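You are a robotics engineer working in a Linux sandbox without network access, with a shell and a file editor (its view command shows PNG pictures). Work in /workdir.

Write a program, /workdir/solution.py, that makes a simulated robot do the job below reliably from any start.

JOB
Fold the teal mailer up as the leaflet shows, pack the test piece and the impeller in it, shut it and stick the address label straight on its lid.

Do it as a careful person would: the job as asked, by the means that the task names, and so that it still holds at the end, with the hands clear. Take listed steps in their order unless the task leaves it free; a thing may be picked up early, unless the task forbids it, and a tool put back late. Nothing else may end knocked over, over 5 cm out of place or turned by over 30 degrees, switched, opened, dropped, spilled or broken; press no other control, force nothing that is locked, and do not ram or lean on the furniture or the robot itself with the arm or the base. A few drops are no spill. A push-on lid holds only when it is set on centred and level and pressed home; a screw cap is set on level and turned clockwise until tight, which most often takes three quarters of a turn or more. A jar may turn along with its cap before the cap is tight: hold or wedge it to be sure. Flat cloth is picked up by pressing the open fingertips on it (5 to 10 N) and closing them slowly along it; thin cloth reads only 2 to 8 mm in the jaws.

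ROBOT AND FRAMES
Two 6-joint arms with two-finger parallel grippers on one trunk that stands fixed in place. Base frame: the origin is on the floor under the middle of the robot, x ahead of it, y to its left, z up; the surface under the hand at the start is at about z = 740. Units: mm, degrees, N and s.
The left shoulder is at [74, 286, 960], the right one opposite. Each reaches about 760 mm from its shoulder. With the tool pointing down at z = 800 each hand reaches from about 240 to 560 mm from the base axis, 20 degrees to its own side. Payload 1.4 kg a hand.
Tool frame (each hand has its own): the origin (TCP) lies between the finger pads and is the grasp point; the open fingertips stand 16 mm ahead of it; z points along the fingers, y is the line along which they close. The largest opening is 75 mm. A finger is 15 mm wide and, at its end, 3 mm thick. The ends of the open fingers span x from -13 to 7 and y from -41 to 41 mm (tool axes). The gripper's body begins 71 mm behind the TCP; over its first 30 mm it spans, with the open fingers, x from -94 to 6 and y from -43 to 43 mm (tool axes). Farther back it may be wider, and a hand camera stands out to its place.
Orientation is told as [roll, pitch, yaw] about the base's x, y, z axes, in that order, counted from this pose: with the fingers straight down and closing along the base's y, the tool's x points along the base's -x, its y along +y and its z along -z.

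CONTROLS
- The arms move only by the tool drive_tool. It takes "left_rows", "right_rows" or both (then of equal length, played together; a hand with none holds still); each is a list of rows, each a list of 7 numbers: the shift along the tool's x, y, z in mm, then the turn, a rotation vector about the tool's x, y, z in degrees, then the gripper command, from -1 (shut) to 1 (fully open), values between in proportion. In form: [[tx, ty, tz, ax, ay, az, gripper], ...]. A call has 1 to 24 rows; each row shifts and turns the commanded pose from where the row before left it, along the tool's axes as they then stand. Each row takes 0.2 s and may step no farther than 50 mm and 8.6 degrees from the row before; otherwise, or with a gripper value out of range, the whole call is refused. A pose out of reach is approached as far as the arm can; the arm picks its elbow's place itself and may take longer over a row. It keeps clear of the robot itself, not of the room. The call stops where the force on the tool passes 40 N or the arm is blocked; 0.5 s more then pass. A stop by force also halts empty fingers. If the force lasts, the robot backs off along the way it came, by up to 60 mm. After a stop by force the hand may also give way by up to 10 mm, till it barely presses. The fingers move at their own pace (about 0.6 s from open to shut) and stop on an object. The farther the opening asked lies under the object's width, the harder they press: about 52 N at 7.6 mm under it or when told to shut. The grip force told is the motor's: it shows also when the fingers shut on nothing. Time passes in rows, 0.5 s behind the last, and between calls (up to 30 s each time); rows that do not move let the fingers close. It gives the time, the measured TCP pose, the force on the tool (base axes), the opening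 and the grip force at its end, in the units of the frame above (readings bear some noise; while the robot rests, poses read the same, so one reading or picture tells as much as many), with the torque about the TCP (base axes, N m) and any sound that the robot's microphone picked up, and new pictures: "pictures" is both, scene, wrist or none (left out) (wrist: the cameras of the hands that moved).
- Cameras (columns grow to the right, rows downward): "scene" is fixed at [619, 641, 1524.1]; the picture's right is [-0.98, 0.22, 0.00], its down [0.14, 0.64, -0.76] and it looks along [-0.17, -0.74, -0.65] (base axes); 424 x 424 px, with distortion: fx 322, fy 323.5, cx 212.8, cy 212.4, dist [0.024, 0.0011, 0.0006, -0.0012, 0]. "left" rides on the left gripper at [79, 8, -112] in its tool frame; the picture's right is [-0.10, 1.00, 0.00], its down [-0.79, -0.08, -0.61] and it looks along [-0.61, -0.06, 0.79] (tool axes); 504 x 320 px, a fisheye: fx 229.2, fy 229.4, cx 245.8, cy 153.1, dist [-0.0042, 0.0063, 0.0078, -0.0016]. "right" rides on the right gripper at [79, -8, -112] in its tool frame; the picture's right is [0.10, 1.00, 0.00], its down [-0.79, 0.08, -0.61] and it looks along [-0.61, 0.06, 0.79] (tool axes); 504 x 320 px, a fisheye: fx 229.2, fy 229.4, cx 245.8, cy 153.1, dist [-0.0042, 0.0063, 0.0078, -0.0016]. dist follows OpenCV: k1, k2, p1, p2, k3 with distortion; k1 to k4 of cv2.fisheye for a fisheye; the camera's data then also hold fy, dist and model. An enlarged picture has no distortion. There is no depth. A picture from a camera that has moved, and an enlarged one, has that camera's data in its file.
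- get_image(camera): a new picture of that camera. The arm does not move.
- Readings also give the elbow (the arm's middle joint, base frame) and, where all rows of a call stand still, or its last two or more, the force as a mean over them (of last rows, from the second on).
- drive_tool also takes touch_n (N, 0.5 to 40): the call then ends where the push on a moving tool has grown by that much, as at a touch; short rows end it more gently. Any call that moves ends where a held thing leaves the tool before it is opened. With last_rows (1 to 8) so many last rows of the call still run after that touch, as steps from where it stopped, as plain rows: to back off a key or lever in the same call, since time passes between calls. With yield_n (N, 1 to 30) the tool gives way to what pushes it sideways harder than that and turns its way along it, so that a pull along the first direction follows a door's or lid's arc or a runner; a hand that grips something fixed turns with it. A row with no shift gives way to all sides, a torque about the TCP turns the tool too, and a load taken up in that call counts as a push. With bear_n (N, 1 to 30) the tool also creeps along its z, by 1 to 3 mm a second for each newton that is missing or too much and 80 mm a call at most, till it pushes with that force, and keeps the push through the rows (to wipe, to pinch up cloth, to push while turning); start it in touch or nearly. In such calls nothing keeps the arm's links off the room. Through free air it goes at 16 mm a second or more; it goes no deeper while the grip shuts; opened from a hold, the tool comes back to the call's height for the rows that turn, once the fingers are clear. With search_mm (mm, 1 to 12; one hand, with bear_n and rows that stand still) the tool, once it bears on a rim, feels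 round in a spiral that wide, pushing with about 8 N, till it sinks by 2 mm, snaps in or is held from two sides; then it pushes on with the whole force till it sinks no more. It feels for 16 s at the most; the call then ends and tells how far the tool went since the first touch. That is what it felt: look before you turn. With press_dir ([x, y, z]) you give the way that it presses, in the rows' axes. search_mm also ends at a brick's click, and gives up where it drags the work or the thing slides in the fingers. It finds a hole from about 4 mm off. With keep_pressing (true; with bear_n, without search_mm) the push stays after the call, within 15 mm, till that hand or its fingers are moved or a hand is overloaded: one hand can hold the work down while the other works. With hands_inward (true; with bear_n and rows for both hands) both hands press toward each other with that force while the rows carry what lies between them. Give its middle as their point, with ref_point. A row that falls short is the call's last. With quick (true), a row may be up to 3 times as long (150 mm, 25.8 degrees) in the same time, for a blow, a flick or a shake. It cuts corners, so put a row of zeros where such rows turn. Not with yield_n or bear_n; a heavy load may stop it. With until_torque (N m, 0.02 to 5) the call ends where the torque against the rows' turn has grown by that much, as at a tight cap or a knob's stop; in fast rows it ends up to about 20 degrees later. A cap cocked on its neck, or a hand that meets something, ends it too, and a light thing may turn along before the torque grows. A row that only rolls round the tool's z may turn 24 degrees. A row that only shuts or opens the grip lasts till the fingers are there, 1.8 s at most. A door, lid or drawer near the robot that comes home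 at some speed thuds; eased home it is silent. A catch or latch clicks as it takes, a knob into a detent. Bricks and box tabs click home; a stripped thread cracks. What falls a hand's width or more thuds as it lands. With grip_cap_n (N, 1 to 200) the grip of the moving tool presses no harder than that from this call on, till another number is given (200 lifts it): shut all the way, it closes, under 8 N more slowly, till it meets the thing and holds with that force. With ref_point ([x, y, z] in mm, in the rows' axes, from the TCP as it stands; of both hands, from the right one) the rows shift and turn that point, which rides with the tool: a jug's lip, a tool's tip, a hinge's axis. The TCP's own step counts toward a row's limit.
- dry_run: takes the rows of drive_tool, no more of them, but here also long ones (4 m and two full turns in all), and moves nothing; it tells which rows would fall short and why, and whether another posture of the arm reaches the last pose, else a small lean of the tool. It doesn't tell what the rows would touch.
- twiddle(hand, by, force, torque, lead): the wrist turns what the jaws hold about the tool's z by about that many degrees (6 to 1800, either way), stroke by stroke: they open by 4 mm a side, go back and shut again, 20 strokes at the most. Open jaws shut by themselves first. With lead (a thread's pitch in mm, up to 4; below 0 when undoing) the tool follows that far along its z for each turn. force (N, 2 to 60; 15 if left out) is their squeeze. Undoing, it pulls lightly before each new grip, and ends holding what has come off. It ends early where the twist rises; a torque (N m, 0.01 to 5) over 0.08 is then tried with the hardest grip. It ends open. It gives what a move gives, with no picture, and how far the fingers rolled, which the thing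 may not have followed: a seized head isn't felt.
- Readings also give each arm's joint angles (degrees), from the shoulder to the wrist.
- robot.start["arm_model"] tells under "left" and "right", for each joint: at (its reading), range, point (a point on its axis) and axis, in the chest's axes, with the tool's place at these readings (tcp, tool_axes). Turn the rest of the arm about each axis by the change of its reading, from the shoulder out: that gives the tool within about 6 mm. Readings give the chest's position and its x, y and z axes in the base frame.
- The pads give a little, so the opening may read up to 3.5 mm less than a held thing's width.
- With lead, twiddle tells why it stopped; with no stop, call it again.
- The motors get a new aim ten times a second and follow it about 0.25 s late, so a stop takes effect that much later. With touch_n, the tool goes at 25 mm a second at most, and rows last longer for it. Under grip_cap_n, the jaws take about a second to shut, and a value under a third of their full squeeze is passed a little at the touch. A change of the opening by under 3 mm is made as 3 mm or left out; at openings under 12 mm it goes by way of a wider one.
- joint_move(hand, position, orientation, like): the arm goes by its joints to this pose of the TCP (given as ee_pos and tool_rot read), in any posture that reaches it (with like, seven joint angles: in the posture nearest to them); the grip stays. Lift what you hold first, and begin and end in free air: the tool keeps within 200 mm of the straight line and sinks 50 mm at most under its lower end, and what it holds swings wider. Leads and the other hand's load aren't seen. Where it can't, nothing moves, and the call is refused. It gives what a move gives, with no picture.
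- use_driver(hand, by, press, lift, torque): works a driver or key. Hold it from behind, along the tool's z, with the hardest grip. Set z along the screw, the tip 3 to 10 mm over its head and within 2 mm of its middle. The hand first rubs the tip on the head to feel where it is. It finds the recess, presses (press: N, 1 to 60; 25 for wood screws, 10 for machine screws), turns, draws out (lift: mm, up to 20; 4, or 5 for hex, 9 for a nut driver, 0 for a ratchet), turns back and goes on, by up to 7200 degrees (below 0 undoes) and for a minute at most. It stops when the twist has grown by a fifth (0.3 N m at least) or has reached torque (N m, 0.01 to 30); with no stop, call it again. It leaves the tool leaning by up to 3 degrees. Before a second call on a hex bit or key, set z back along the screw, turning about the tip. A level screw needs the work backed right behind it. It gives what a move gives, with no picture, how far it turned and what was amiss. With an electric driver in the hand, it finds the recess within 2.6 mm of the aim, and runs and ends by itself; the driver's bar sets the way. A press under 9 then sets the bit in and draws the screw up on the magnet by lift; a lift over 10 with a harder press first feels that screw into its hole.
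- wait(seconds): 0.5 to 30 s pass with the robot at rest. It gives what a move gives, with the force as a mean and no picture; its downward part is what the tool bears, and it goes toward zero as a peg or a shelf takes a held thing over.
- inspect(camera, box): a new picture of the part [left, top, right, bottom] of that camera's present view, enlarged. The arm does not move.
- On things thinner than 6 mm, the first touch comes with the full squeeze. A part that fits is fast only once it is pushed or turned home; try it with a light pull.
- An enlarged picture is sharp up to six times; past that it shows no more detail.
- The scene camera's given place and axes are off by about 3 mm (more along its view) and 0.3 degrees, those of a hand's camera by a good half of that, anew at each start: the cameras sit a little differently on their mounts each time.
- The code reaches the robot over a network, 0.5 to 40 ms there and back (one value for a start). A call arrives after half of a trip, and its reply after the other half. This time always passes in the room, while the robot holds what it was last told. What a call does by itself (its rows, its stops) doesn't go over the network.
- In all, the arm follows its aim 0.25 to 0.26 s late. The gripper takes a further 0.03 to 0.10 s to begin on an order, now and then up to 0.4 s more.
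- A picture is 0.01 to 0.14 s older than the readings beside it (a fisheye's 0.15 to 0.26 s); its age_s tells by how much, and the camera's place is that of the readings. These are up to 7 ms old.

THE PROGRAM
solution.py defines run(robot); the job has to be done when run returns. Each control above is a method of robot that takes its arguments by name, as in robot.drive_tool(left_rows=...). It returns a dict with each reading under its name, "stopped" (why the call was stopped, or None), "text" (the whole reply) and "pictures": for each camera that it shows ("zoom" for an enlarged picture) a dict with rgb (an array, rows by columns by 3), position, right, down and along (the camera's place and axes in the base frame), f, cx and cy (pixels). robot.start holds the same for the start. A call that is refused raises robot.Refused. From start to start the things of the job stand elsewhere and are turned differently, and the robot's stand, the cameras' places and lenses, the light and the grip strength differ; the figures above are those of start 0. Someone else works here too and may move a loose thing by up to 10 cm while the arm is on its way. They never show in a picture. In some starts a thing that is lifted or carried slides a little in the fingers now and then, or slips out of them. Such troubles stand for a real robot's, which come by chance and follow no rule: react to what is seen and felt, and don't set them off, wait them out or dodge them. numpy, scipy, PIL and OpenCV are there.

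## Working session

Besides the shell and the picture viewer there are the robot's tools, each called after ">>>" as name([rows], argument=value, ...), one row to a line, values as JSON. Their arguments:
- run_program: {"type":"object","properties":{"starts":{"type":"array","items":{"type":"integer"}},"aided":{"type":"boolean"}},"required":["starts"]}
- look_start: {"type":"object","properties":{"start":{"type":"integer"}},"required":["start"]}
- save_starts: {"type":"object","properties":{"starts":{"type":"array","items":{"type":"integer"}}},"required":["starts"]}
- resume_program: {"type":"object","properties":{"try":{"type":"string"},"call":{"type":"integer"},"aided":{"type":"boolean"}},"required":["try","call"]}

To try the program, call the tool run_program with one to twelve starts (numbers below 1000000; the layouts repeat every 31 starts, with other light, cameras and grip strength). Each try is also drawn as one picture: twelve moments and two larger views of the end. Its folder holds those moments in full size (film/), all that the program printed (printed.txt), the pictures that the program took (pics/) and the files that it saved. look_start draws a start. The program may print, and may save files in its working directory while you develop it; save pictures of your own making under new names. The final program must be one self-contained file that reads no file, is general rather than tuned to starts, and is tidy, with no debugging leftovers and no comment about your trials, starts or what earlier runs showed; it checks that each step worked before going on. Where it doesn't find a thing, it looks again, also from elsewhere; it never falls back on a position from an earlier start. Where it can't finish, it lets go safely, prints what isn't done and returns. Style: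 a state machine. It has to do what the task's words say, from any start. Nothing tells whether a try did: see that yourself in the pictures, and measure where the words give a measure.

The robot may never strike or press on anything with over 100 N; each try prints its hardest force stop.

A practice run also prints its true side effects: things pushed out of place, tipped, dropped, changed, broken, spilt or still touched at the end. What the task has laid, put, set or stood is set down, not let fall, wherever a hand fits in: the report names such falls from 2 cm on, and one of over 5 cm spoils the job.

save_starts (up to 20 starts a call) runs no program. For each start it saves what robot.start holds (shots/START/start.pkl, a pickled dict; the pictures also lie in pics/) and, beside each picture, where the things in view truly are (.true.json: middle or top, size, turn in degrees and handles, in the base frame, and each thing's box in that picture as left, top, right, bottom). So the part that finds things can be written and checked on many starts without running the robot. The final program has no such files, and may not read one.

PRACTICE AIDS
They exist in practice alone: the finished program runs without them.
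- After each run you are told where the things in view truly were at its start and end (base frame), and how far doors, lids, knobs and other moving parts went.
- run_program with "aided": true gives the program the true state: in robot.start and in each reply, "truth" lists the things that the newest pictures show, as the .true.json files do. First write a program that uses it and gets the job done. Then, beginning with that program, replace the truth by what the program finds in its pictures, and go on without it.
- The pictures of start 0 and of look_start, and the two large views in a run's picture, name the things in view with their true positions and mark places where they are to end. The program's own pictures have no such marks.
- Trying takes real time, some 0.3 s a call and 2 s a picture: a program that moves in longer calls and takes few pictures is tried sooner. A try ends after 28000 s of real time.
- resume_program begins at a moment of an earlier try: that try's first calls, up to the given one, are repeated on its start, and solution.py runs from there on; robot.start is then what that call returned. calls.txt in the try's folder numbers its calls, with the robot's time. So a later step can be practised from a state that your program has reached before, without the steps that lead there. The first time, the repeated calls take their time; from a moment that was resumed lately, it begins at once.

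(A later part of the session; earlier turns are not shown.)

```bash
cd /workdir; ls; wc -l fin/*.py; cat fin/d_mot.py
```

```text
__pycache__
cal1.pkl
cal1.py
cal2.py
cal3.py
colT.npy
colfit.py
colfit2.py
colfit3.py
colfit4.py
colx.npy
dev_tail.py
dv
dv.py
fake.py
fin
fk.py
fka.sh
flex.pkl
flexfit.py
flexfit2.py
flexrows.pkl
geo.py
gp.py
id.py
lc.sh
ld.py
lg.sh
mk.py
mk.sh
mont.py
outl.py
pics
plan.py
pm.py
probe_all.pkl
rect.py
runs
scan1.py
sh.py
shots
solution.py
src
start0
sub.py
tab.py
  218 fin/a_geo.py
  115 fin/b_card.py
  177 fin/c_vis.py
   85 fin/c_x_find.py
  330 fin/d_mot.py
   84 fin/e_cal.py
  282 fin/h_job.py
  115 fin/i_crease.py
  212 fin/j_sides.py
  154 fin/k_lid.py
  145 fin/l_label.py
   45 fin/y_run.py
 1962 total
# ------------------------------------------------------------------ motion

STIFFNESS = np.array([80, 80, 80, 10, 10, 10.0])            # N m per radian
FRICTION = np.array([0.25, 0.85, 0.55, 0.6, 0.6, 0.36])     # how far a moving joint trails its aim
PLAY = np.array([0.15, 0.05, 0, 0.03, 0.05, 0.03])
FLEX = np.array([0.15, 0.06, 0.1, 0.06, 0.075, 0.09])       # share of a joint's give that its motor misses
GAZE = unit([-0.28, 0, 1])                                  # middle of a hand camera's free view, in tool axes


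class Way:
    """Where the tool's point 'at' is to be, with the opening of the jaws and the load to exert there."""

    def __init__(self, tip, R, gap=None, force=NOUGHT, at=(1, 0, 16), torque=NOUGHT):
        self.tip, self.R, self.gap, self.force, self.at, self.torque = tip, R, gap, force, np.array(at), torque
        self.p = tip - R @ at

    def but(self, shift=0, **changes):
        kept = dict(tip=self.tip + shift, R=self.R, force=self.force, at=self.at, torque=self.torque)
        return Way(**{**kept, **changes})

    def free(self, shift=0, gap=None):
        return Way(self.tip + shift, self.R, gap, at=self.at)

    def back(self, distance, gap=None):
        return self.free(-distance * self.R[:, 2], gap)

    def jaws(self, gap, rows=3):
        """Stay here while the jaws go to that opening."""
        return [self.but(gap=gap)] * rows

    def toward(self, goal, share):
        start = self.p + self.R @ goal.at
        return Way(start + (goal.tip - start) * share,
                   self.R @ from_vector(to_vector(self.R.T @ goal.R) * share), at=goal.at)

    def wrench(self):
        return np.r_[self.force, np.cross(self.R @ self.at, self.force) / 1000 + self.torque]


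def finger(R, direction, gap):
    """The tip of the finger that lies toward that direction, in tool axes."""
    return 1, np.sign(np.dot(R[:, 1], direction)) * gap / 2, 16


class Arm:
    """One arm's readings, its last command, and a model of its soft joints."""

    def __init__(self, name, start):
        self.name, self.error, self.slip = name, np.zeros(18), np.zeros(6)
        self.read(start)
        self.command, self.gap, self.load = self.reading, min(self.opening, 75), np.zeros((0, 4))
        self.halt()
        picture, (p, R) = start['pictures'][name], self.reading
        self.eye, self.eye_axes = (picture['position'] - p) @ R, R.T @ camera_axes(picture)

    def read(self, reply):
        turn = Rotation.from_euler('xyz', reply[self.name + '_tool_rot'], degrees=True).as_matrix()
        self.reading = np.array(reply[self.name + '_ee_pos']), turn * [-1, 1, -1]
        self.opening = reply[self.name + '_finger_gap']

    def halt(self):
        """Stay here, with no push."""
        self.way, self.step = Way(*self.pose(), at=NOUGHT), (self.angles(), np.zeros(6), self.gap)

    def strain(self):
        """The motors' angles, and how far they fall short of their aim beyond friction."""
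        q = inverse(self.name, *self.reading)
        return q, inverse(self.name, *self.command) - q - FRICTION * self.slip

    def angles(self):
        q, short = self.strain()
        return q - PLAY * self.slip - FLEX * short

    def pose(self):
        return true_pose(self.name, self.angles(), self.error)

    def tip(self):
        p, R = self.pose()
        return p + R @ self.way.at

    def camera(self, q, error):
        p, R = true_pose(self.name, q, error)
        turn = R @ from_vector(error[15:])
        return p + R @ error[12:15] + turn @ self.eye, turn @ self.eye_axes

    def tip_jacobian(self):
        J = jacobian(self.name, self.strain()[0])
        return J[:3] + np.cross(J[3:].T, self.reading[1] @ self.way.at / 1000).T

    def push(self):
        """The force that the fingertip exerts."""
        return np.linalg.lstsq(self.tip_jacobian().T / (STIFFNESS * np.radians(FRICTION))[:, None],
                               self.strain()[1] / FRICTION, rcond=None)[0]

    def give(self, direction):
        """By how many mm the fingertip yields to each newton along that direction."""
        return 1000 * np.sum((direction @ self.tip_jacobian()) ** 2 * (1 + FLEX) / STIFFNESS)

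    def ease(self, way):
        return margin(true_inverse(self.name, way.p, way.R, self.error))

    def joints(self, way):
        """Joint angles for a way point; near a limit of the wrist the tool leans and its tip stays."""
        R = way.R
        for _ in range(8):
            q = true_inverse(self.name, way.tip - R @ way.at, R, self.error)
            if q is None or margin(q) > 3:
                break
            R = true_pose(self.name, np.clip(q, JOINT_LOW + 4, JOINT_HIGH - 4), self.error)[1]
        if margin(q) < 0.5 or norm(to_vector(R.T @ way.R)) > 20:
            raise Snag(f'the {self.name} hand cannot reach {way.tip.round()}')
        return q

    def balls(self, q, gap):
        """Centres and radii of the arm and of what it carries."""
        centres, radii = bulk(self.name, q, gap, self.error)
        if len(self.load):
            p, R = true_pose(self.name, q, self.error)
            return np.vstack([centres, self.load[:, :3] @ R.T + p]), np.r_[radii, self.load[:, 3]]
        return centres, radii

    def rows(self, steps):
        """Rows that lead the joints through (angles, wrench, gap) steps, allowing for friction and give."""
        rows, before = [], self.angles_wanted
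        for q, wrench, gap in steps:
            self.slip = np.clip(self.slip + (q - before) / 0.15, -1, 1)
            lead = np.degrees(jacobian(self.name, q).T @ wrench / STIFFNESS) * (1 + FLEX)
            aim = np.clip(q + (FRICTION + PLAY) * self.slip + lead, JOINT_LOW + 0.5, JOINT_HIGH - 0.5)
            (p, R), (next_p, next_R) = self.command, chain(self.name, aim)[:2]
            shift, turn = (next_p - p) @ R, to_vector(R.T @ next_R)
            share = 1 / max(1, norm(shift) / 49.9, norm(turn) / 8.55)
            rows.append([*map(float, np.r_[shift, turn] * share), float(gap / 37.5 - 1)])
            self.command, before = (p + R @ shift * share, R @ from_vector(turn * share)), q
        self.angles_wanted, self.step = before, steps[-1]
        return rows


class Rig:
    """Moves both arms and takes pictures; things holds what the arms have to keep clear of."""

    def __init__(self, robot):
        self.robot, self.arms = robot, {hand: Arm(hand, robot.start) for hand in SIDE}
        self.scene = {key: value for key, value in robot.start['pictures']['scene'].items() if key != 'rgb'}
        self.scene_error, self.things, self.spare, self.heard = np.zeros(6), dict(ROOM), 45, ''
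        self.chance = np.random.default_rng(0)

    def call(self, name, **arguments):
        try:
            reply = getattr(self.robot, name)(**arguments)
        except self.robot.Refused as refusal:
            raise Snag(f'{name} was refused: {refusal}')
        if 'left_ee_pos' in reply:
            for arm in self.arms.values():
                arm.read(reply)
        self.heard += str(reply.get('heard', ''))
        return reply

    def wait(self, seconds):
        self.call('wait', seconds=seconds)

    def settle(self):
        """Wait till the arms have stopped swinging."""
        for _ in range(6):
            before = [arm.reading[0] for arm in self.arms.values()]
            self.wait(0.5)
            if max(norm(arm.reading[0] - p) for arm, p in zip(self.arms.values(), before)) < 1:
                break

    def regain(self):
        """A stop leaves both commands unknown; a touch felt at rest sets that of the idle arm to its reading."""
        self.wait(0.5)
        for hand, arm in self.arms.items():
            self.call('drive_tool', touch_n=0.5, **{hand + '_rows': [[0, 0, -0.3, 0, 0, 0, arm.step[2] / 37.5 - 1]] * 20})
        for arm in self.arms.values():
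            arm.command, arm.slip = arm.reading, np.zeros(6)
            arm.angles_wanted = arm.angles()

    def play(self, steps, **options):
        """Drive the hands through their steps; after a stop an idle hand takes up its push again."""
        done, count = 0, len(next(iter(steps.values())))
        while done < count:
            reply = self.call('drive_tool', **options, **{
                hand + '_rows': self.arms[hand].rows(steps[hand][done:done + 24]) for hand in steps})
            trouble = reply['stopped'] or ' '.join(str(reply[key]) for key in reply if 'reach' in key)
            if not trouble:
                done += 24
                continue
            done = min(done + int([*re.findall(r'row (\d+)', trouble), 1][0]), count) - 1
            for hand in steps:
                self.arms[hand].step = steps[hand][done]
            self.regain()
            for hand, arm in self.arms.items():
                if hand not in steps and arm.step[1].any():
                    self.call('drive_tool', **{hand + '_rows': arm.rows([arm.step] * 2)})
            if 'left the tool' not in trouble:
                for arm in map(self.arms.get, steps):
                    arm.gap = arm.step[2]
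                    arm.halt()
                raise Snag(trouble.split(' (the readings')[0])

    def go(self, paths, step=20, turn=5, **options):
        """Move each hand straight from way point to way point; the hands pass theirs together."""
        ways = {hand: self.arms[hand].way for hand in paths}
        gaps = {hand: self.arms[hand].gap for hand in paths}
        steps = {hand: [] for hand in paths}
        for i in range(max(map(len, paths.values()))):
            legs = {hand: (ways[hand], path[min(i, len(path) - 1)]) for hand, path in paths.items()}
            count = int(0.99 + max(max(0.1, norm(b.p - a.p) / step, norm(to_vector(a.R.T @ b.R)) / turn
                                       + norm(b.force - a.force) / 5 + norm(b.torque - a.torque))
                                   for a, b in legs.values()))
            for hand, (a, b) in legs.items():
                ways[hand], gaps[hand] = b, gaps[hand] if b.gap is None else b.gap
                steps[hand] += [(self.arms[hand].joints(a.toward(b, share)),
                                 a.wrench() * (1 - share) + b.wrench() * share, gaps[hand])
                                for share in np.arange(1, count + 1) / count]
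        for hand in paths:
            arm = self.arms[hand]
            arm.angles_wanted, arm.way, arm.gap = arm.joints(arm.way), ways[hand], gaps[hand]
        self.play(steps, **options)

    def press_on(self, hand, direction, goal, limit):
        """Raise the push along direction, up to limit, till the fingertip has come as far as goal."""
        arm = self.arms[hand]
        for _ in range(3):
            short, push = direction @ (goal - arm.tip()), direction @ arm.way.force
            if short < 0.7 or push > limit - 0.5:
                break
            more = min(1.2 * short / arm.give(direction), limit - push)
            self.go({hand: [arm.way.but(force=arm.way.force + more * direction)]})

    def clearances(self, hand, postures, gap, ignore=()):
        """For each posture, the distance to the nearest thing; also the centres of the arm's balls."""
        arm, other = self.arms[hand], self.arms[OTHER[hand]]
        centres, radii = (np.array(v) for v in zip(*(arm.balls(q, gap) for q in postures)))
        points, (others, sizes) = centres.reshape(-1, 3), other.balls(other.angles(), other.gap)
        nearest = np.min([thing.distance(points) for name, thing in self.things.items() if name not in ignore], 0)
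        if other.name not in ignore:
            nearest = np.minimum(nearest, (cdist(points, others) - sizes).min(1))
        return (nearest.reshape(radii.shape) - radii)[:, 8:].min(1), centres

    def clearance(self, hand, way, ignore=()):
        """The room round a hand at that way point; below 0 if it is blocked or out of reach."""
        arm = self.arms[hand]
        if arm.ease(way) < 3:
            return -99
        return self.clearances(hand, [arm.joints(way)], arm.gap if way.gap is None else way.gap, ignore)[0][0]

    def apart(self, **ways):
        """The room between the arms with the hands at those way points."""
        (a, size_a), (b, size_b) = (arm.balls(arm.joints(ways[hand]), 0) for hand, arm in self.arms.items())
        return np.min(cdist(a, b) - size_a[:, None] - size_b)

    def route(self, hand, start, goal, gap):
        """Postures, a row apart, that lead from start to goal clear of everything."""
        ends, places = self.clearances(hand, [start, goal], gap)
        best, best_slack = None, -np.inf
        for attempt in range(120):
            size = attempt ** 0.5
            detour = size * (self.chance.normal(size=(2, 6)) * [2, 2, 2, 3, 3, 3] + [0, -2.5, -1.5, 2, 0, 0])
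            corners = [start, *np.clip([start, goal] + detour, JOINT_LOW + 5, JOINT_HIGH - 5), goal]
            postures = []
            for a, b in zip(corners, corners[1:]) if attempt else [(start, goal)]:
                poses = [chain(hand, q) for q in np.linspace(a, b, 5)]
                rows = max(abs(b - a).max() / 8, *(4 * max(norm(v[0] - u[0]) / 45, norm(to_vector(u[1].T @ v[1])) / 7.5)
                                                   for u, v in zip(poses, poses[1:])))
                paces = np.convolve(np.ones(int(rows) + 1), np.ones(3))
                postures += list(a + np.outer(np.cumsum(paces) / paces.sum(), b - a))
            room, centres = self.clearances(hand, postures, gap)
            away = norm(centres[:, None] - places, axis=-1)[..., -32:].mean(-1)
            slack = np.min(room - np.minimum(self.spare, (ends - 1 + 0.15 * away).min(1)))
            if slack > best_slack:
                best, best_slack = postures, slack
            if slack >= 0:
                break
        if best_slack < -0.6 * self.spare:
            raise Snag(f'the {hand} arm finds no free way')
        return best

    def travel(self, hand, way):
        """Go to a way point through free air."""
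        arm = self.arms[hand]
        start, gap = arm.joints(arm.way), arm.gap if way.gap is None else way.gap
        postures = self.route(hand, start, arm.joints(way), max(gap, arm.gap))
        arm.angles_wanted, arm.way, arm.gap = start, way, gap
        self.play({hand: [(q, np.zeros(6), gap) for q in postures]})

    def viewing(self, hand, target, R, distance):
        """The way point from which the hand's camera has target in the middle of its free view."""
        return Way(target - distance * R @ GAZE, R, 0, at=self.arms[hand].eye)

    def face(self, hand, target, heading, pitch, distance):
        """Bring an empty hand's camera to look at target, as nearly along heading and pitch as it can."""
        arm, wanted = self.arms[hand], pointing(heading, pitch, 0)[:, 2]
        here, options = arm.angles(), []
        for turn, tilt, roll, far in itertools.product(
                range(-75, 76, 15), range(-30, 31, 15), range(0, 360, 45), (distance, distance + 70)):
            way = self.viewing(hand, target, pointing(heading + turn, pitch + tilt, roll), far)
            q = true_inverse(hand, way.p, way.R, arm.error)
            if margin(q) > 6:
                cost = 60 * norm(way.R @ GAZE - wanted) + 0.1 * abs(q - here).max() + 0.15 * far
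                options.append((cost, len(options), way))
        for _, _, way in sorted(options):
            if self.clearance(hand, way) > self.spare + 10:
                return self.travel(hand, way)
        raise Snag(f'the {hand} camera finds no place to look from')

    def scene_camera(self, picture, error):
        return picture['position'] + error[:3], from_vector(error[3:]) @ camera_axes(picture)

    def view(self, camera, target=None, radius=290):
        """A new picture; that of the scene camera is enlarged round target, if one is given."""
        if target is None or camera != 'scene':
            picture = self.call('get_image', camera=camera)['pictures'][camera]
        else:
            p = (target - self.scene['position']) @ camera_axes(self.scene)
            half = np.clip(self.scene['f'] * radius / p[2], 36, 211)
            centre = np.clip(project(self.scene, p), half, 2 * self.scene['cx'] - half - 4)
            box = np.r_[centre - half, centre + half].astype(int).tolist()
            picture = self.call('inspect', camera='scene', box=box)['pictures']['zoom']
        own = self.arms.get(camera)
        view = View(picture, *(own.camera(own.angles(), own.error) if own else
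                               self.scene_camera(picture, self.scene_error)))
        for arm in self.arms.values():
            view.hide_gripper(*arm.pose(), arm.opening, 3)
            if arm is not own:
                centres, radii = arm.balls(arm.angles(), arm.opening)
                view.hide_balls(centres[:80], radii[:80])
        return view
```

```bash
cd /workdir; cat fin/h_job.py fin/i_crease.py
```

```text
# ------------------------------------------------- the job: getting ready

PARTS = ('test piece', 'impeller')
PLACE = dict(x=8, y=8, yaw=4)
PRESS_SPOTS = [*itertools.product((-55, 0, 55), (-90, -20, 40, 100, 180, 255)), (-200, 0), (200, 0),
               *itertools.product((-115, 115), (-85, 0, 85, 180))]
SEARCH = {'left': [(420, 260), (290, 190), (560, 260), (420, 400), (420, 90), (280, 380), (600, 420), (600, 90),
                   (280, 20), (450, 540)],
          'right': [(400, -380), (280, -380), (520, -380), (420, -240), (400, -500), (280, -240), (560, -240)]}


class Preparing(Rig):
    """Calibrates, finds the things, and lays the flat mailer where both hands can work on it."""

    def __init__(self, robot):
        super().__init__(robot)
        self.last_seen, self.edge, self.views = {}, None, []

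    @property
    def mailer(self):
        return self.things['mailer']

    @mailer.setter
    def mailer(self, mailer):
        self.things['mailer'] = mailer

    def suppose(self, **state):
        self.mailer = self.mailer.but(**state)

    def aside(self, hand):
        self.travel(hand, Way(np.array([320, 400 * SIDE[hand], 970]), pointing(0, 80, 180), 0))

    def look(self, hand, target, heading, pitch, distance):
        self.face(hand, target, heading, pitch, distance)
        self.settle()
        return self.view(hand)

    def measure(self, sigma, *cameras):
        """Fit the mailer to new pictures; if it is not in place, it is looked for farther round."""
        self.settle()
        self.views = views = [self.view(camera, self.mailer.point(0, 30, 40)) for camera in cameras]
        mailer, _, seen = fit(self.mailer, views, sigma)
        if seen < 0.5:
            moved = fit(self.mailer, views, dict(x=50, y=50, yaw=20))[0]
            mailer, _, seen = max((mailer, 0, seen), fit(moved, views, sigma), key=lambda result: result[2])
        if seen < 0.3:
            raise Snag('the mailer is not as it should be')
        self.mailer = mailer

    def rather(self, *states):
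        """Whether the last pictures agree better with one of those other states."""
        cost = overlap(self.mailer, self.views)
        return min(cost(self.mailer.but(**state)) for state in states) < cost(self.mailer)

    def spot_blank(self):
        """The flat mailer as the scene camera shows it, and the enlarged view."""
        blank, seen = find_blank(self.view('scene'))
        if seen < 0.4:
            for hand in SIDE:
                self.travel(hand, Way(np.array([250, 300 * SIDE[hand], 1100]), pointing(0, 70, 180)))
            blank, seen = find_blank(self.view('scene'))
        if seen < 0.4:
            raise Snag('the flat mailer is not to be seen')
        view = self.view('scene', blank.point(*BLANK_MIDDLE))
        return fit(blank, [view], dict(x=5, y=5, yaw=2))[0], view

    def calibrate(self):
        self.things['feeder'] = Block((0, -900, 0), (900, -100, FEEDER_TOP))
        self.mailer, scene_view = self.spot_blank()
        pictures = {hand: [] for hand in SIDE}
        self.aside('right')
        for hand in SIDE:
            for way in calibration_ways(self, hand, self.mailer):
                with contextlib.suppress(Snag):
                    self.travel(hand, way)
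                    self.settle()
                    pictures[hand].append((self.arms[hand].angles(), self.view(hand)))
            self.aside(hand)
        blank, _ = self.spot_blank()
        if max(norm(blank.point(0, y, 0) - self.mailer.point(0, y, 0)) for y in (-120, 280)) > 8:
            raise Snag('the mailer was moved')
        self.mailer, miss = calibrate(self, self.mailer, pictures, scene_view)
        if miss > 1.2:
            raise Snag('the pictures do not agree')
        self.spare = 20

    def seek(self, name, last=None):
        """Look at place after place; what is glimpsed counts once a close look finds it there again."""
        hand = 'right' if name == 'label' else 'left'
        finder = find_label if name == 'label' else functools.partial(find_part, name=name)
        for place in [last] * (last is not None) + [np.array([*xy, TABLE]) for xy in SEARCH[hand]]:
            found, sure = finder(self.look(hand, place, 0, 80, 350))
            for heading in (20, -20):
                if sure < 0.3:
                    break
                glimpsed = found
                found, sure = finder(self.look(hand, glimpsed.origin, heading, 82, 235))
                if sure > 0.5 and norm(found.origin - glimpsed.origin) < 15:
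                    return found
        raise Snag(f'the {name} is not to be found')

    def find_feeder(self, last=None):
        self.things['label'] = label = self.seek('label', last)
        self.things['feeder'] = Block((-61, -22, -75), (61, 96, 1), label.origin, label['yaw'])
        self.edge = max(label.point(x, y, 0)[1] for x in (-60, 60) for y in (-21, 95))

    def find_things(self):
        self.find_feeder()
        self.aside('right')
        for name in PARTS:
            self.part(name)

    def part(self, name):
        if name not in self.things:
            self.things[name] = self.seek(name, self.last_seen.get(name))
        return self.things[name]

    def creasing_place(self):
        return Mailer(x=415, y=np.clip(self.edge + 365, 110, 198), yaw=180)

    def folding_place(self):
        return Mailer(x=420, y=np.clip(self.edge + 325, 55, 182), yaw=-90)

    def packing_place(self):
        return Mailer(x=400, y=np.clip(self.edge + 265, 55, 122), yaw=-90)

    def turning_place(self):
        return np.array([465, max(self.edge + 300, 60), TABLE])

    def grips(self, name, pitches, rolls):
        """The ways in which the left hand can take a part, the best first."""
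        part = self.part(name)
        headings = part.yaw + np.arange(0, 360, 90 if name == 'test piece' else 15)
        rated = []
        for heading, pitch, roll in itertools.product(headings, pitches, rolls):
            way = Way(part.origin + 5 * EZ, pointing(heading, pitch, roll), 75)
            room = min(self.clearance('left', way, (name, 'mailer', 'table')), self.clearance('left', way.back(100, 75)) - 8)
            if room > 6:
                rated.append((min(room, 25) + 0.3 * min(self.arms['left'].ease(way), 30), way))
        return [way for _, way in sorted(rated, key=lambda entry: -entry[0])]

    def pick(self, name, way):
        """Take a part, if it still lies where it was seen."""
        arm = self.arms['left']
        self.travel('left', way.back(100, 75))
        self.last_seen[name] = self.things.pop(name).origin
        self.settle()
        part, sure = find_part(self.view('left'), name)
        if sure < 0.3 or norm(part.origin - self.last_seen[name]) > 22:
            raise Snag(f'the {name} is no longer there')
        self.go({'left': [way.back(25), way.back(8), way, *way.jaws(40), way.free(50 * EZ)]})
        if not 44 < arm.opening < 57:
            raise Snag(f'the {name} is not in the jaws')
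        arm.load = np.array([[0, 0, 12, 30]])

    def put(self, name, approach, way, gap, retreat):
        """Set the part in the left hand down."""
        arm = self.arms['left']
        self.travel('left', approach[0])
        if arm.opening > 44:
            self.go({'left': [*approach[1:], way.free(10 * EZ), way, way.but(force=-2 * EZ)]})
        if arm.opening < 44:
            raise Snag(f'the {name} has slipped out')
        arm.load = arm.load[:0]
        self.go({'left': [*way.jaws(gap), *retreat]})

    def in_the_way(self, place):
        return (norm(place - self.turning_place()) < 320 or place[1] < self.folding_place()['y'] + 300
                or place[0] < 545 and place[1] < self.creasing_place()['y'] + 330)

    def parking_spot(self, name, pitch, roll):
        """A way point over bare table beyond the room that the folding needs, or None."""
        arm, other = self.arms['left'], next(self.part(other) for other in PARTS if other != name)
        for x, y in sorted(itertools.product(range(370, 680, 30), range(350, 620, 30)),
                           key=lambda xy: xy[1] + 0.3 * abs(xy[0] - 560)):
            spot, heading = np.array([x, y, TABLE]), bearing('left', (x, y))
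            ways = [Way(spot + 5 * EZ, pointing(heading + turn, pitch, roll), 75) for turn in (0, 90, -90, 180)]
            ways = [way for way in ways if min(arm.ease(way), arm.ease(way.back(80)), arm.ease(way.free(50 * EZ))) > 6
                    and self.clearance('left', way, (name, 'mailer', 'table')) > 20]
            if (ways and not self.in_the_way(spot) and min(self.mailer.distance(spot[None]), other.distance(spot)) > 75
                    and arm.ease(Way(spot + 40 * rot(EZ, heading) @ EX, pointing(heading, 62, 180))) > 6
                    and is_bare(self.look('left', spot, heading, 70, 280), spot)):
                return ways[0].free(), Part(spot, heading)

    def park(self, name):
        """Set a part down out of the way."""
        if not self.in_the_way(self.part(name).origin) and self.grips(name, [62], [180]):
            return
        for pitch, roll in itertools.product((62, 76, 90), (180, 0)):
            grips = self.grips(name, [pitch], [roll])
            spot = grips and self.parking_spot(name, pitch, roll)
            if spot:
                way, parked = spot
                self.pick(name, grips[0])
                self.put(name, [way.free(50 * EZ)], way, 75, [way.back(80)])
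                self.things[name] = parked
                return
        raise Snag(f'the {name} cannot be moved out of the way')

    def slides(self, goal):
        """Rows of places along which the flat mailer may be slid next, the most useful first."""
        blank, middle = self.mailer, self.mailer.point(*BLANK_MIDDLE)
        turn = wrap(goal['yaw'] - blank['yaw'])
        moves = [(goal.point(*BLANK_MIDDLE) - middle, turn)] * int(abs(turn) < 40)
        moves += [(self.turning_place() - middle, np.clip(turn, -most, most)) for most in (80, 50, 25, 0)]
        moves += [(rot(EZ, heading) @ EX * 70, 0) for heading in (90, 60, 120, 30, 150)]
        things = [thing for name, thing in self.things.items() if name in ('easel', 'feeder', *PARTS)]
        for (shift, turn), share in itertools.product(moves, (1, 0.5)):
            places = []
            for part in np.linspace(0, share, 7):
                yaw = blank['yaw'] + part * turn
                x, y, _ = middle + part * shift - rot(EZ, yaw) @ BLANK_MIDDLE
                places.append(blank.but(x=x, y=y, yaw=yaw))
            room = np.array([[thing.distance(rim_points(place, EZ * 2000)).min() for thing in things] for place in places])
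            if norm(shift) + 3 * abs(turn) > 14 and np.all(room >= np.minimum(room[0] - 1, 25)):
                yield places

    def pressing(self, places):
        """Way points for the fingertips of both hands that lead the flat mailer along those places, or None."""
        options = {hand: [] for hand in SIDE}
        for (hand, arm), spot in itertools.product(self.arms.items(), PRESS_SPOTS):
            tips = np.array([place.point(*spot, 3) for place in places])
            outward = np.diff(tips, axis=0) @ rot(EZ, bearing(hand, tips[3])) @ EX
            # A leaning fingertip digs in when it is pushed forward.
            for R in [pointing(10 * SIDE[hand], 89, 180), pointing(bearing(hand, tips[3]), 68, 180)][:1 + (outward.max() < 2)]:
                ways = [Way(tip, R, 0) for tip in tips]
                if all(way.tip[0] > 325 and min(arm.ease(way), arm.ease(way.free(35 * EZ))) > 8 and arm.joints(way)[2] > 42
                       and self.clearance(hand, way, ('mailer', 'table', OTHER[hand])) > 15 for way in ways[::2]):
                    options[hand].append(ways)
                    break
        pairs = [(min(norm(a.tip - b.tip) for a, b in zip(*pair)), dict(zip(SIDE, pair)))
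                 for pair in itertools.product(*options.values())]
        for span, stroke in sorted(pairs, key=lambda pair: abs(pair[0] - 300)):
            if span > 160 and all(self.apart(left=a, right=b) > 25 for a, b in zip(*stroke.values())):
                return stroke

    def lay_out(self):
        """Slide and turn the flat mailer under the fingertips till its front wall is at the left hand."""
        goal = self.creasing_place()
        self.aside('left')
        self.mailer = self.spot_blank()[0]
        for _ in range(9):
            self.face('left', self.mailer.point(*BLANK_MIDDLE), -40, 75, 340)
            self.measure(dict(x=20, y=20, yaw=10), 'left', 'scene')
            if norm(self.mailer.origin - goal.origin) < 16 and abs(wrap(self.mailer['yaw'] - goal['yaw'])) < 6:
                return
            places, stroke = next((found for places in self.slides(goal) for found in [(places, self.pressing(places))]
                                   if found[1]), (None, None))
            if not stroke:
                break
            paths = {}
            if self.apart(left=stroke['left'][0].free(35 * EZ), right=self.arms['right'].way) < 35:
                self.aside('right')
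            for hand, ways in stroke.items():
                self.travel(hand, ways[0].free(35 * EZ, 0))
                moves = np.gradient([way.tip for way in ways], axis=0)
                pulls = 3.5 * moves / np.maximum(norm(moves, axis=1, keepdims=True), 4) - 5 * EZ
                paths[hand] = [ways[0].free(6 * EZ), ways[0], ways[0].but(force=-5 * EZ),
                               *(way.but(force=pull) for way, pull in zip(ways, pulls)),
                               ways[-1].but(force=-5 * EZ), ways[-1], ways[-1].free(35 * EZ)]
            self.go(paths, step=16)
            self.mailer = places[-1]
        raise Snag('the flat mailer cannot be brought to its place')

    def let_go(self):
        """Ease off, set down what is carried, open the jaws and draw both hands back."""
        for hand, arm in self.arms.items():
            here = Way(*arm.pose(), at=NOUGHT)
            with contextlib.suppress(Snag):
                if len(arm.load) and arm.opening > 44:
                    here = here.free(EZ * min(TABLE + 22 - here.p[2], 0))
                    self.go({hand: [here]}, touch_n=12)
            arm.load, here = arm.load[:0], Way(*arm.pose(), at=NOUGHT)
            with contextlib.suppress(Snag):
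                self.go({hand: [here, *here.jaws(min(arm.opening + 22, 75))]}, grip_cap_n=200)
        for hand, arm in self.arms.items():
            for way in (arm.way.back(70), arm.way.back(35), arm.way.free(50 * EZ), arm.way.free(40 * (EX + EZ))):
                with contextlib.suppress(Snag):
                    self.go({hand: [way]})
                    break


# ------------------------------------------- the job: front and back wall

GRIP_X = 30


def front_grip(m, angle, down=0, torque=0, reared=0, force=NOUGHT, depth=22, under=0):
    """The left hand holding the front wall at angle to the table, with the floor reared about the back crease."""
    (c, s), (cr, sr) = cs(angle), cs(reared)
    tip = m.point(GRIP_X, 56.5 - 113 * cr - depth * c + under * s, 1.5 + 113 * sr + depth * s + under * c)
    return Way(tip, pointing(m['yaw'] + 90, angle, 90), force=m.axes @ force - down * EZ, torque=-torque * m.axes[:, 0])


def back_pin(m):
    """The right hand's fingertips on the flat back wall."""
    return Way(m.point(GRIP_X, 90, 3), pointing(m['yaw'] - 100, 42, -90))


class Creasing(Preparing):
    """Bends the front and the back wall till they stay up."""

    def holds_card(self, hand, what):
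        if not 1 < self.arms[hand].opening < 9:
            raise Snag(f'the {what} is not in the {hand} jaws')

    def rear_up(self):
        """With the back wall pinned, a finger pushes on the front edge and carries it up."""
        m, R = self.mailer, pointing(self.mailer['yaw'] + 90, 85, 90)
        pin = back_pin(m)

        def at(y, z, along=0, up=0):
            return Way(m.point(GRIP_X, y, z), R, 40, m.axes @ [0, along, up], finger(R, -m.axes[:, 1], 40))

        self.travel('left', at(-135, 60))
        self.travel('right', pin.free(70 * EZ, 0))
        self.go({'right': [pin.free(10 * EZ), pin, pin.but(force=-14 * EZ)],
                 'left': [at(-127, 8), at(-126, 0), at(-126, 0, 0, -3)]})
        self.go({'left': [at(-120, 0, 3, -3), at(-120, 0, 6, -3)]}, step=3)
        path = []
        for angle in (2, 5, 10, 15, 20, 25, 30, 35, 40):
            (c, s), lift = cs(angle), 0.3 + crease_moment(angle, 182) / 0.177
            path.append(at(56.5 - 175 * c, 175 * s, 5 * c + lift * s, lift * c - 5 * s))
        self.go({'left': [*path, at(-125, 175 * s), at(-150, 175 * s)]}, step=15)

    def take_front(self):
        """Take the reared front wall, bend the back crease with it, and bring the floor down again."""
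        m, R = self.mailer, pointing(self.mailer['yaw'] + 90, 25, 90)
        under = [Way(m.point(GRIP_X, y, z), R, 50, at=finger(R, -EZ, 50))
                 for y, z in ((-150, 70), (-135, 12), (-110, 15), (-75, 30))]
        self.go({'left': under}, turn=8)
        self.go({'left': [front_grip(m, 27, reared=12, under=16).but(gap=0), front_grip(m, 27, reared=12, under=6),
                          *front_grip(m, 27, reared=14).jaws(0)]})
        self.holds_card('left', 'front wall')

        def reared(angle, push):
            c, s = cs(angle)
            return front_grip(m, angle + 10, 0, 0.1, angle, (0, push * s + 0.1 * angle * c, push * c - 0.1 * angle * s))

        self.go({'left': [reared(angle, (crease_moment(angle, 182) - 0.1) / 0.113) for angle in range(20, 91, 10)]})
        self.wait(2)
        self.go({'left': [reared(70, 2), reared(50, 0).free()]})
        pin = back_pin(m)
        self.go({'right': [pin, pin.free(30 * EZ), Way(m.point(GRIP_X, 345, 130), pin.R)]}, step=40)
        self.go({'left': [front_grip(m, 42, reared=25), front_grip(m, 35, 3), front_grip(m, 35, 10, 0.15)]})
        self.holds_card('left', 'front wall')
        self.suppose(front=35, back=50)

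    def bend_back(self, most):
        """Push the back wall over to that angle while the left hand holds the front wall."""
        m = self.mailer

        def at(angle, pitch, more=0):
            c, s = cs(angle)
            push = min(crease_moment(angle, 182), 0.0065 * max(0, angle - 45)) * 850 / 54 + more
            return Way(m.point(GRIP_X, 56.5 + 54 * c + 4 * s, 1.5 + 54 * s - 4 * c), pointing(m['yaw'] - 90, pitch, -90),
                       0, m.axes @ [0, -push * s, push * c])

        path = [at(angle, pitch) for angle, pitch in ((45, 18), (60, 18), (75, 18), (90, 18), (105, 22), (120, 32),
                                                      (135, 46))] + [at(most, most - 90, 8)]
        self.travel('right', path[0].free(m.axes @ [0, 150, 90], 0))
        self.go({'right': [path[0].free(m.axes @ [0, 12, 4])]}, step=30)
        self.go({'right': path, 'left': [front_grip(m, 35, 12, 0.15, force=-0.3 * EY * (way.force @ m.axes))
                                         for way in path]}, step=10)
        slid = (self.arms['left'].tip() - front_grip(m, 35).tip) @ m.axes[:, 1] * m.axes[:, 1]
        self.press_on('right', unit(path[-1].force), path[-1].tip + slid, 28)
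        self.wait(5)
        self.go({'right': [path[-2], at(110, 30).free(), at(80, 25).free(), at(80, 25).free(m.axes @ [0, 60, 30])],
                 'left': [front_grip(m, 35, 8)]}, step=15)
        self.suppose(back=88, **{'back ear' + sign: -32 for sign in SIGN.values()})

    def crease_back(self):
        self.rear_up()
        self.take_front()
        for most in (150, 155, 158):
            self.face('right', self.mailer.point(0, 60, 50), 50, 45, 330)
            self.measure(dict(PLACE, back=10, lid=3, flap=3, front=4), 'right', 'left', 'scene')
            if self.mailer['back'] > 76:
                return
            self.bend_back(most)
        raise Snag('the back wall does not stay up')

    def bring_round(self):
        """Bend the front wall, and turn the mailer by it till the lid is at the far side."""
        m, goal = self.mailer, self.folding_place()
        self.aside('right')
        self.go({'left': [front_grip(m, angle, 6, 0.7 * crease_moment(angle, 182)) for angle in range(45, 96, 10)]})
        self.wait(1)
        shift, turn = goal.origin + [25, -25, 0] - m.origin, wrap(goal['yaw'] - 22 - m['yaw'])
        places = [m.but(x=m['x'] + share * shift[0], y=m['y'] + share * shift[1], yaw=m['yaw'] + share * turn, front=52)
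                  for share in np.linspace(0, 1, 7)]
        self.go({'left': [front_grip(place, 62, 3, 0.05) for place in places]}, turn=7)
        self.holds_card('left', 'front wall')
        self.mailer, way = places[-1], front_grip(places[-1], 52)
        self.go({'left': [way, *way.jaws(40, 2), way.back(70)]})
```

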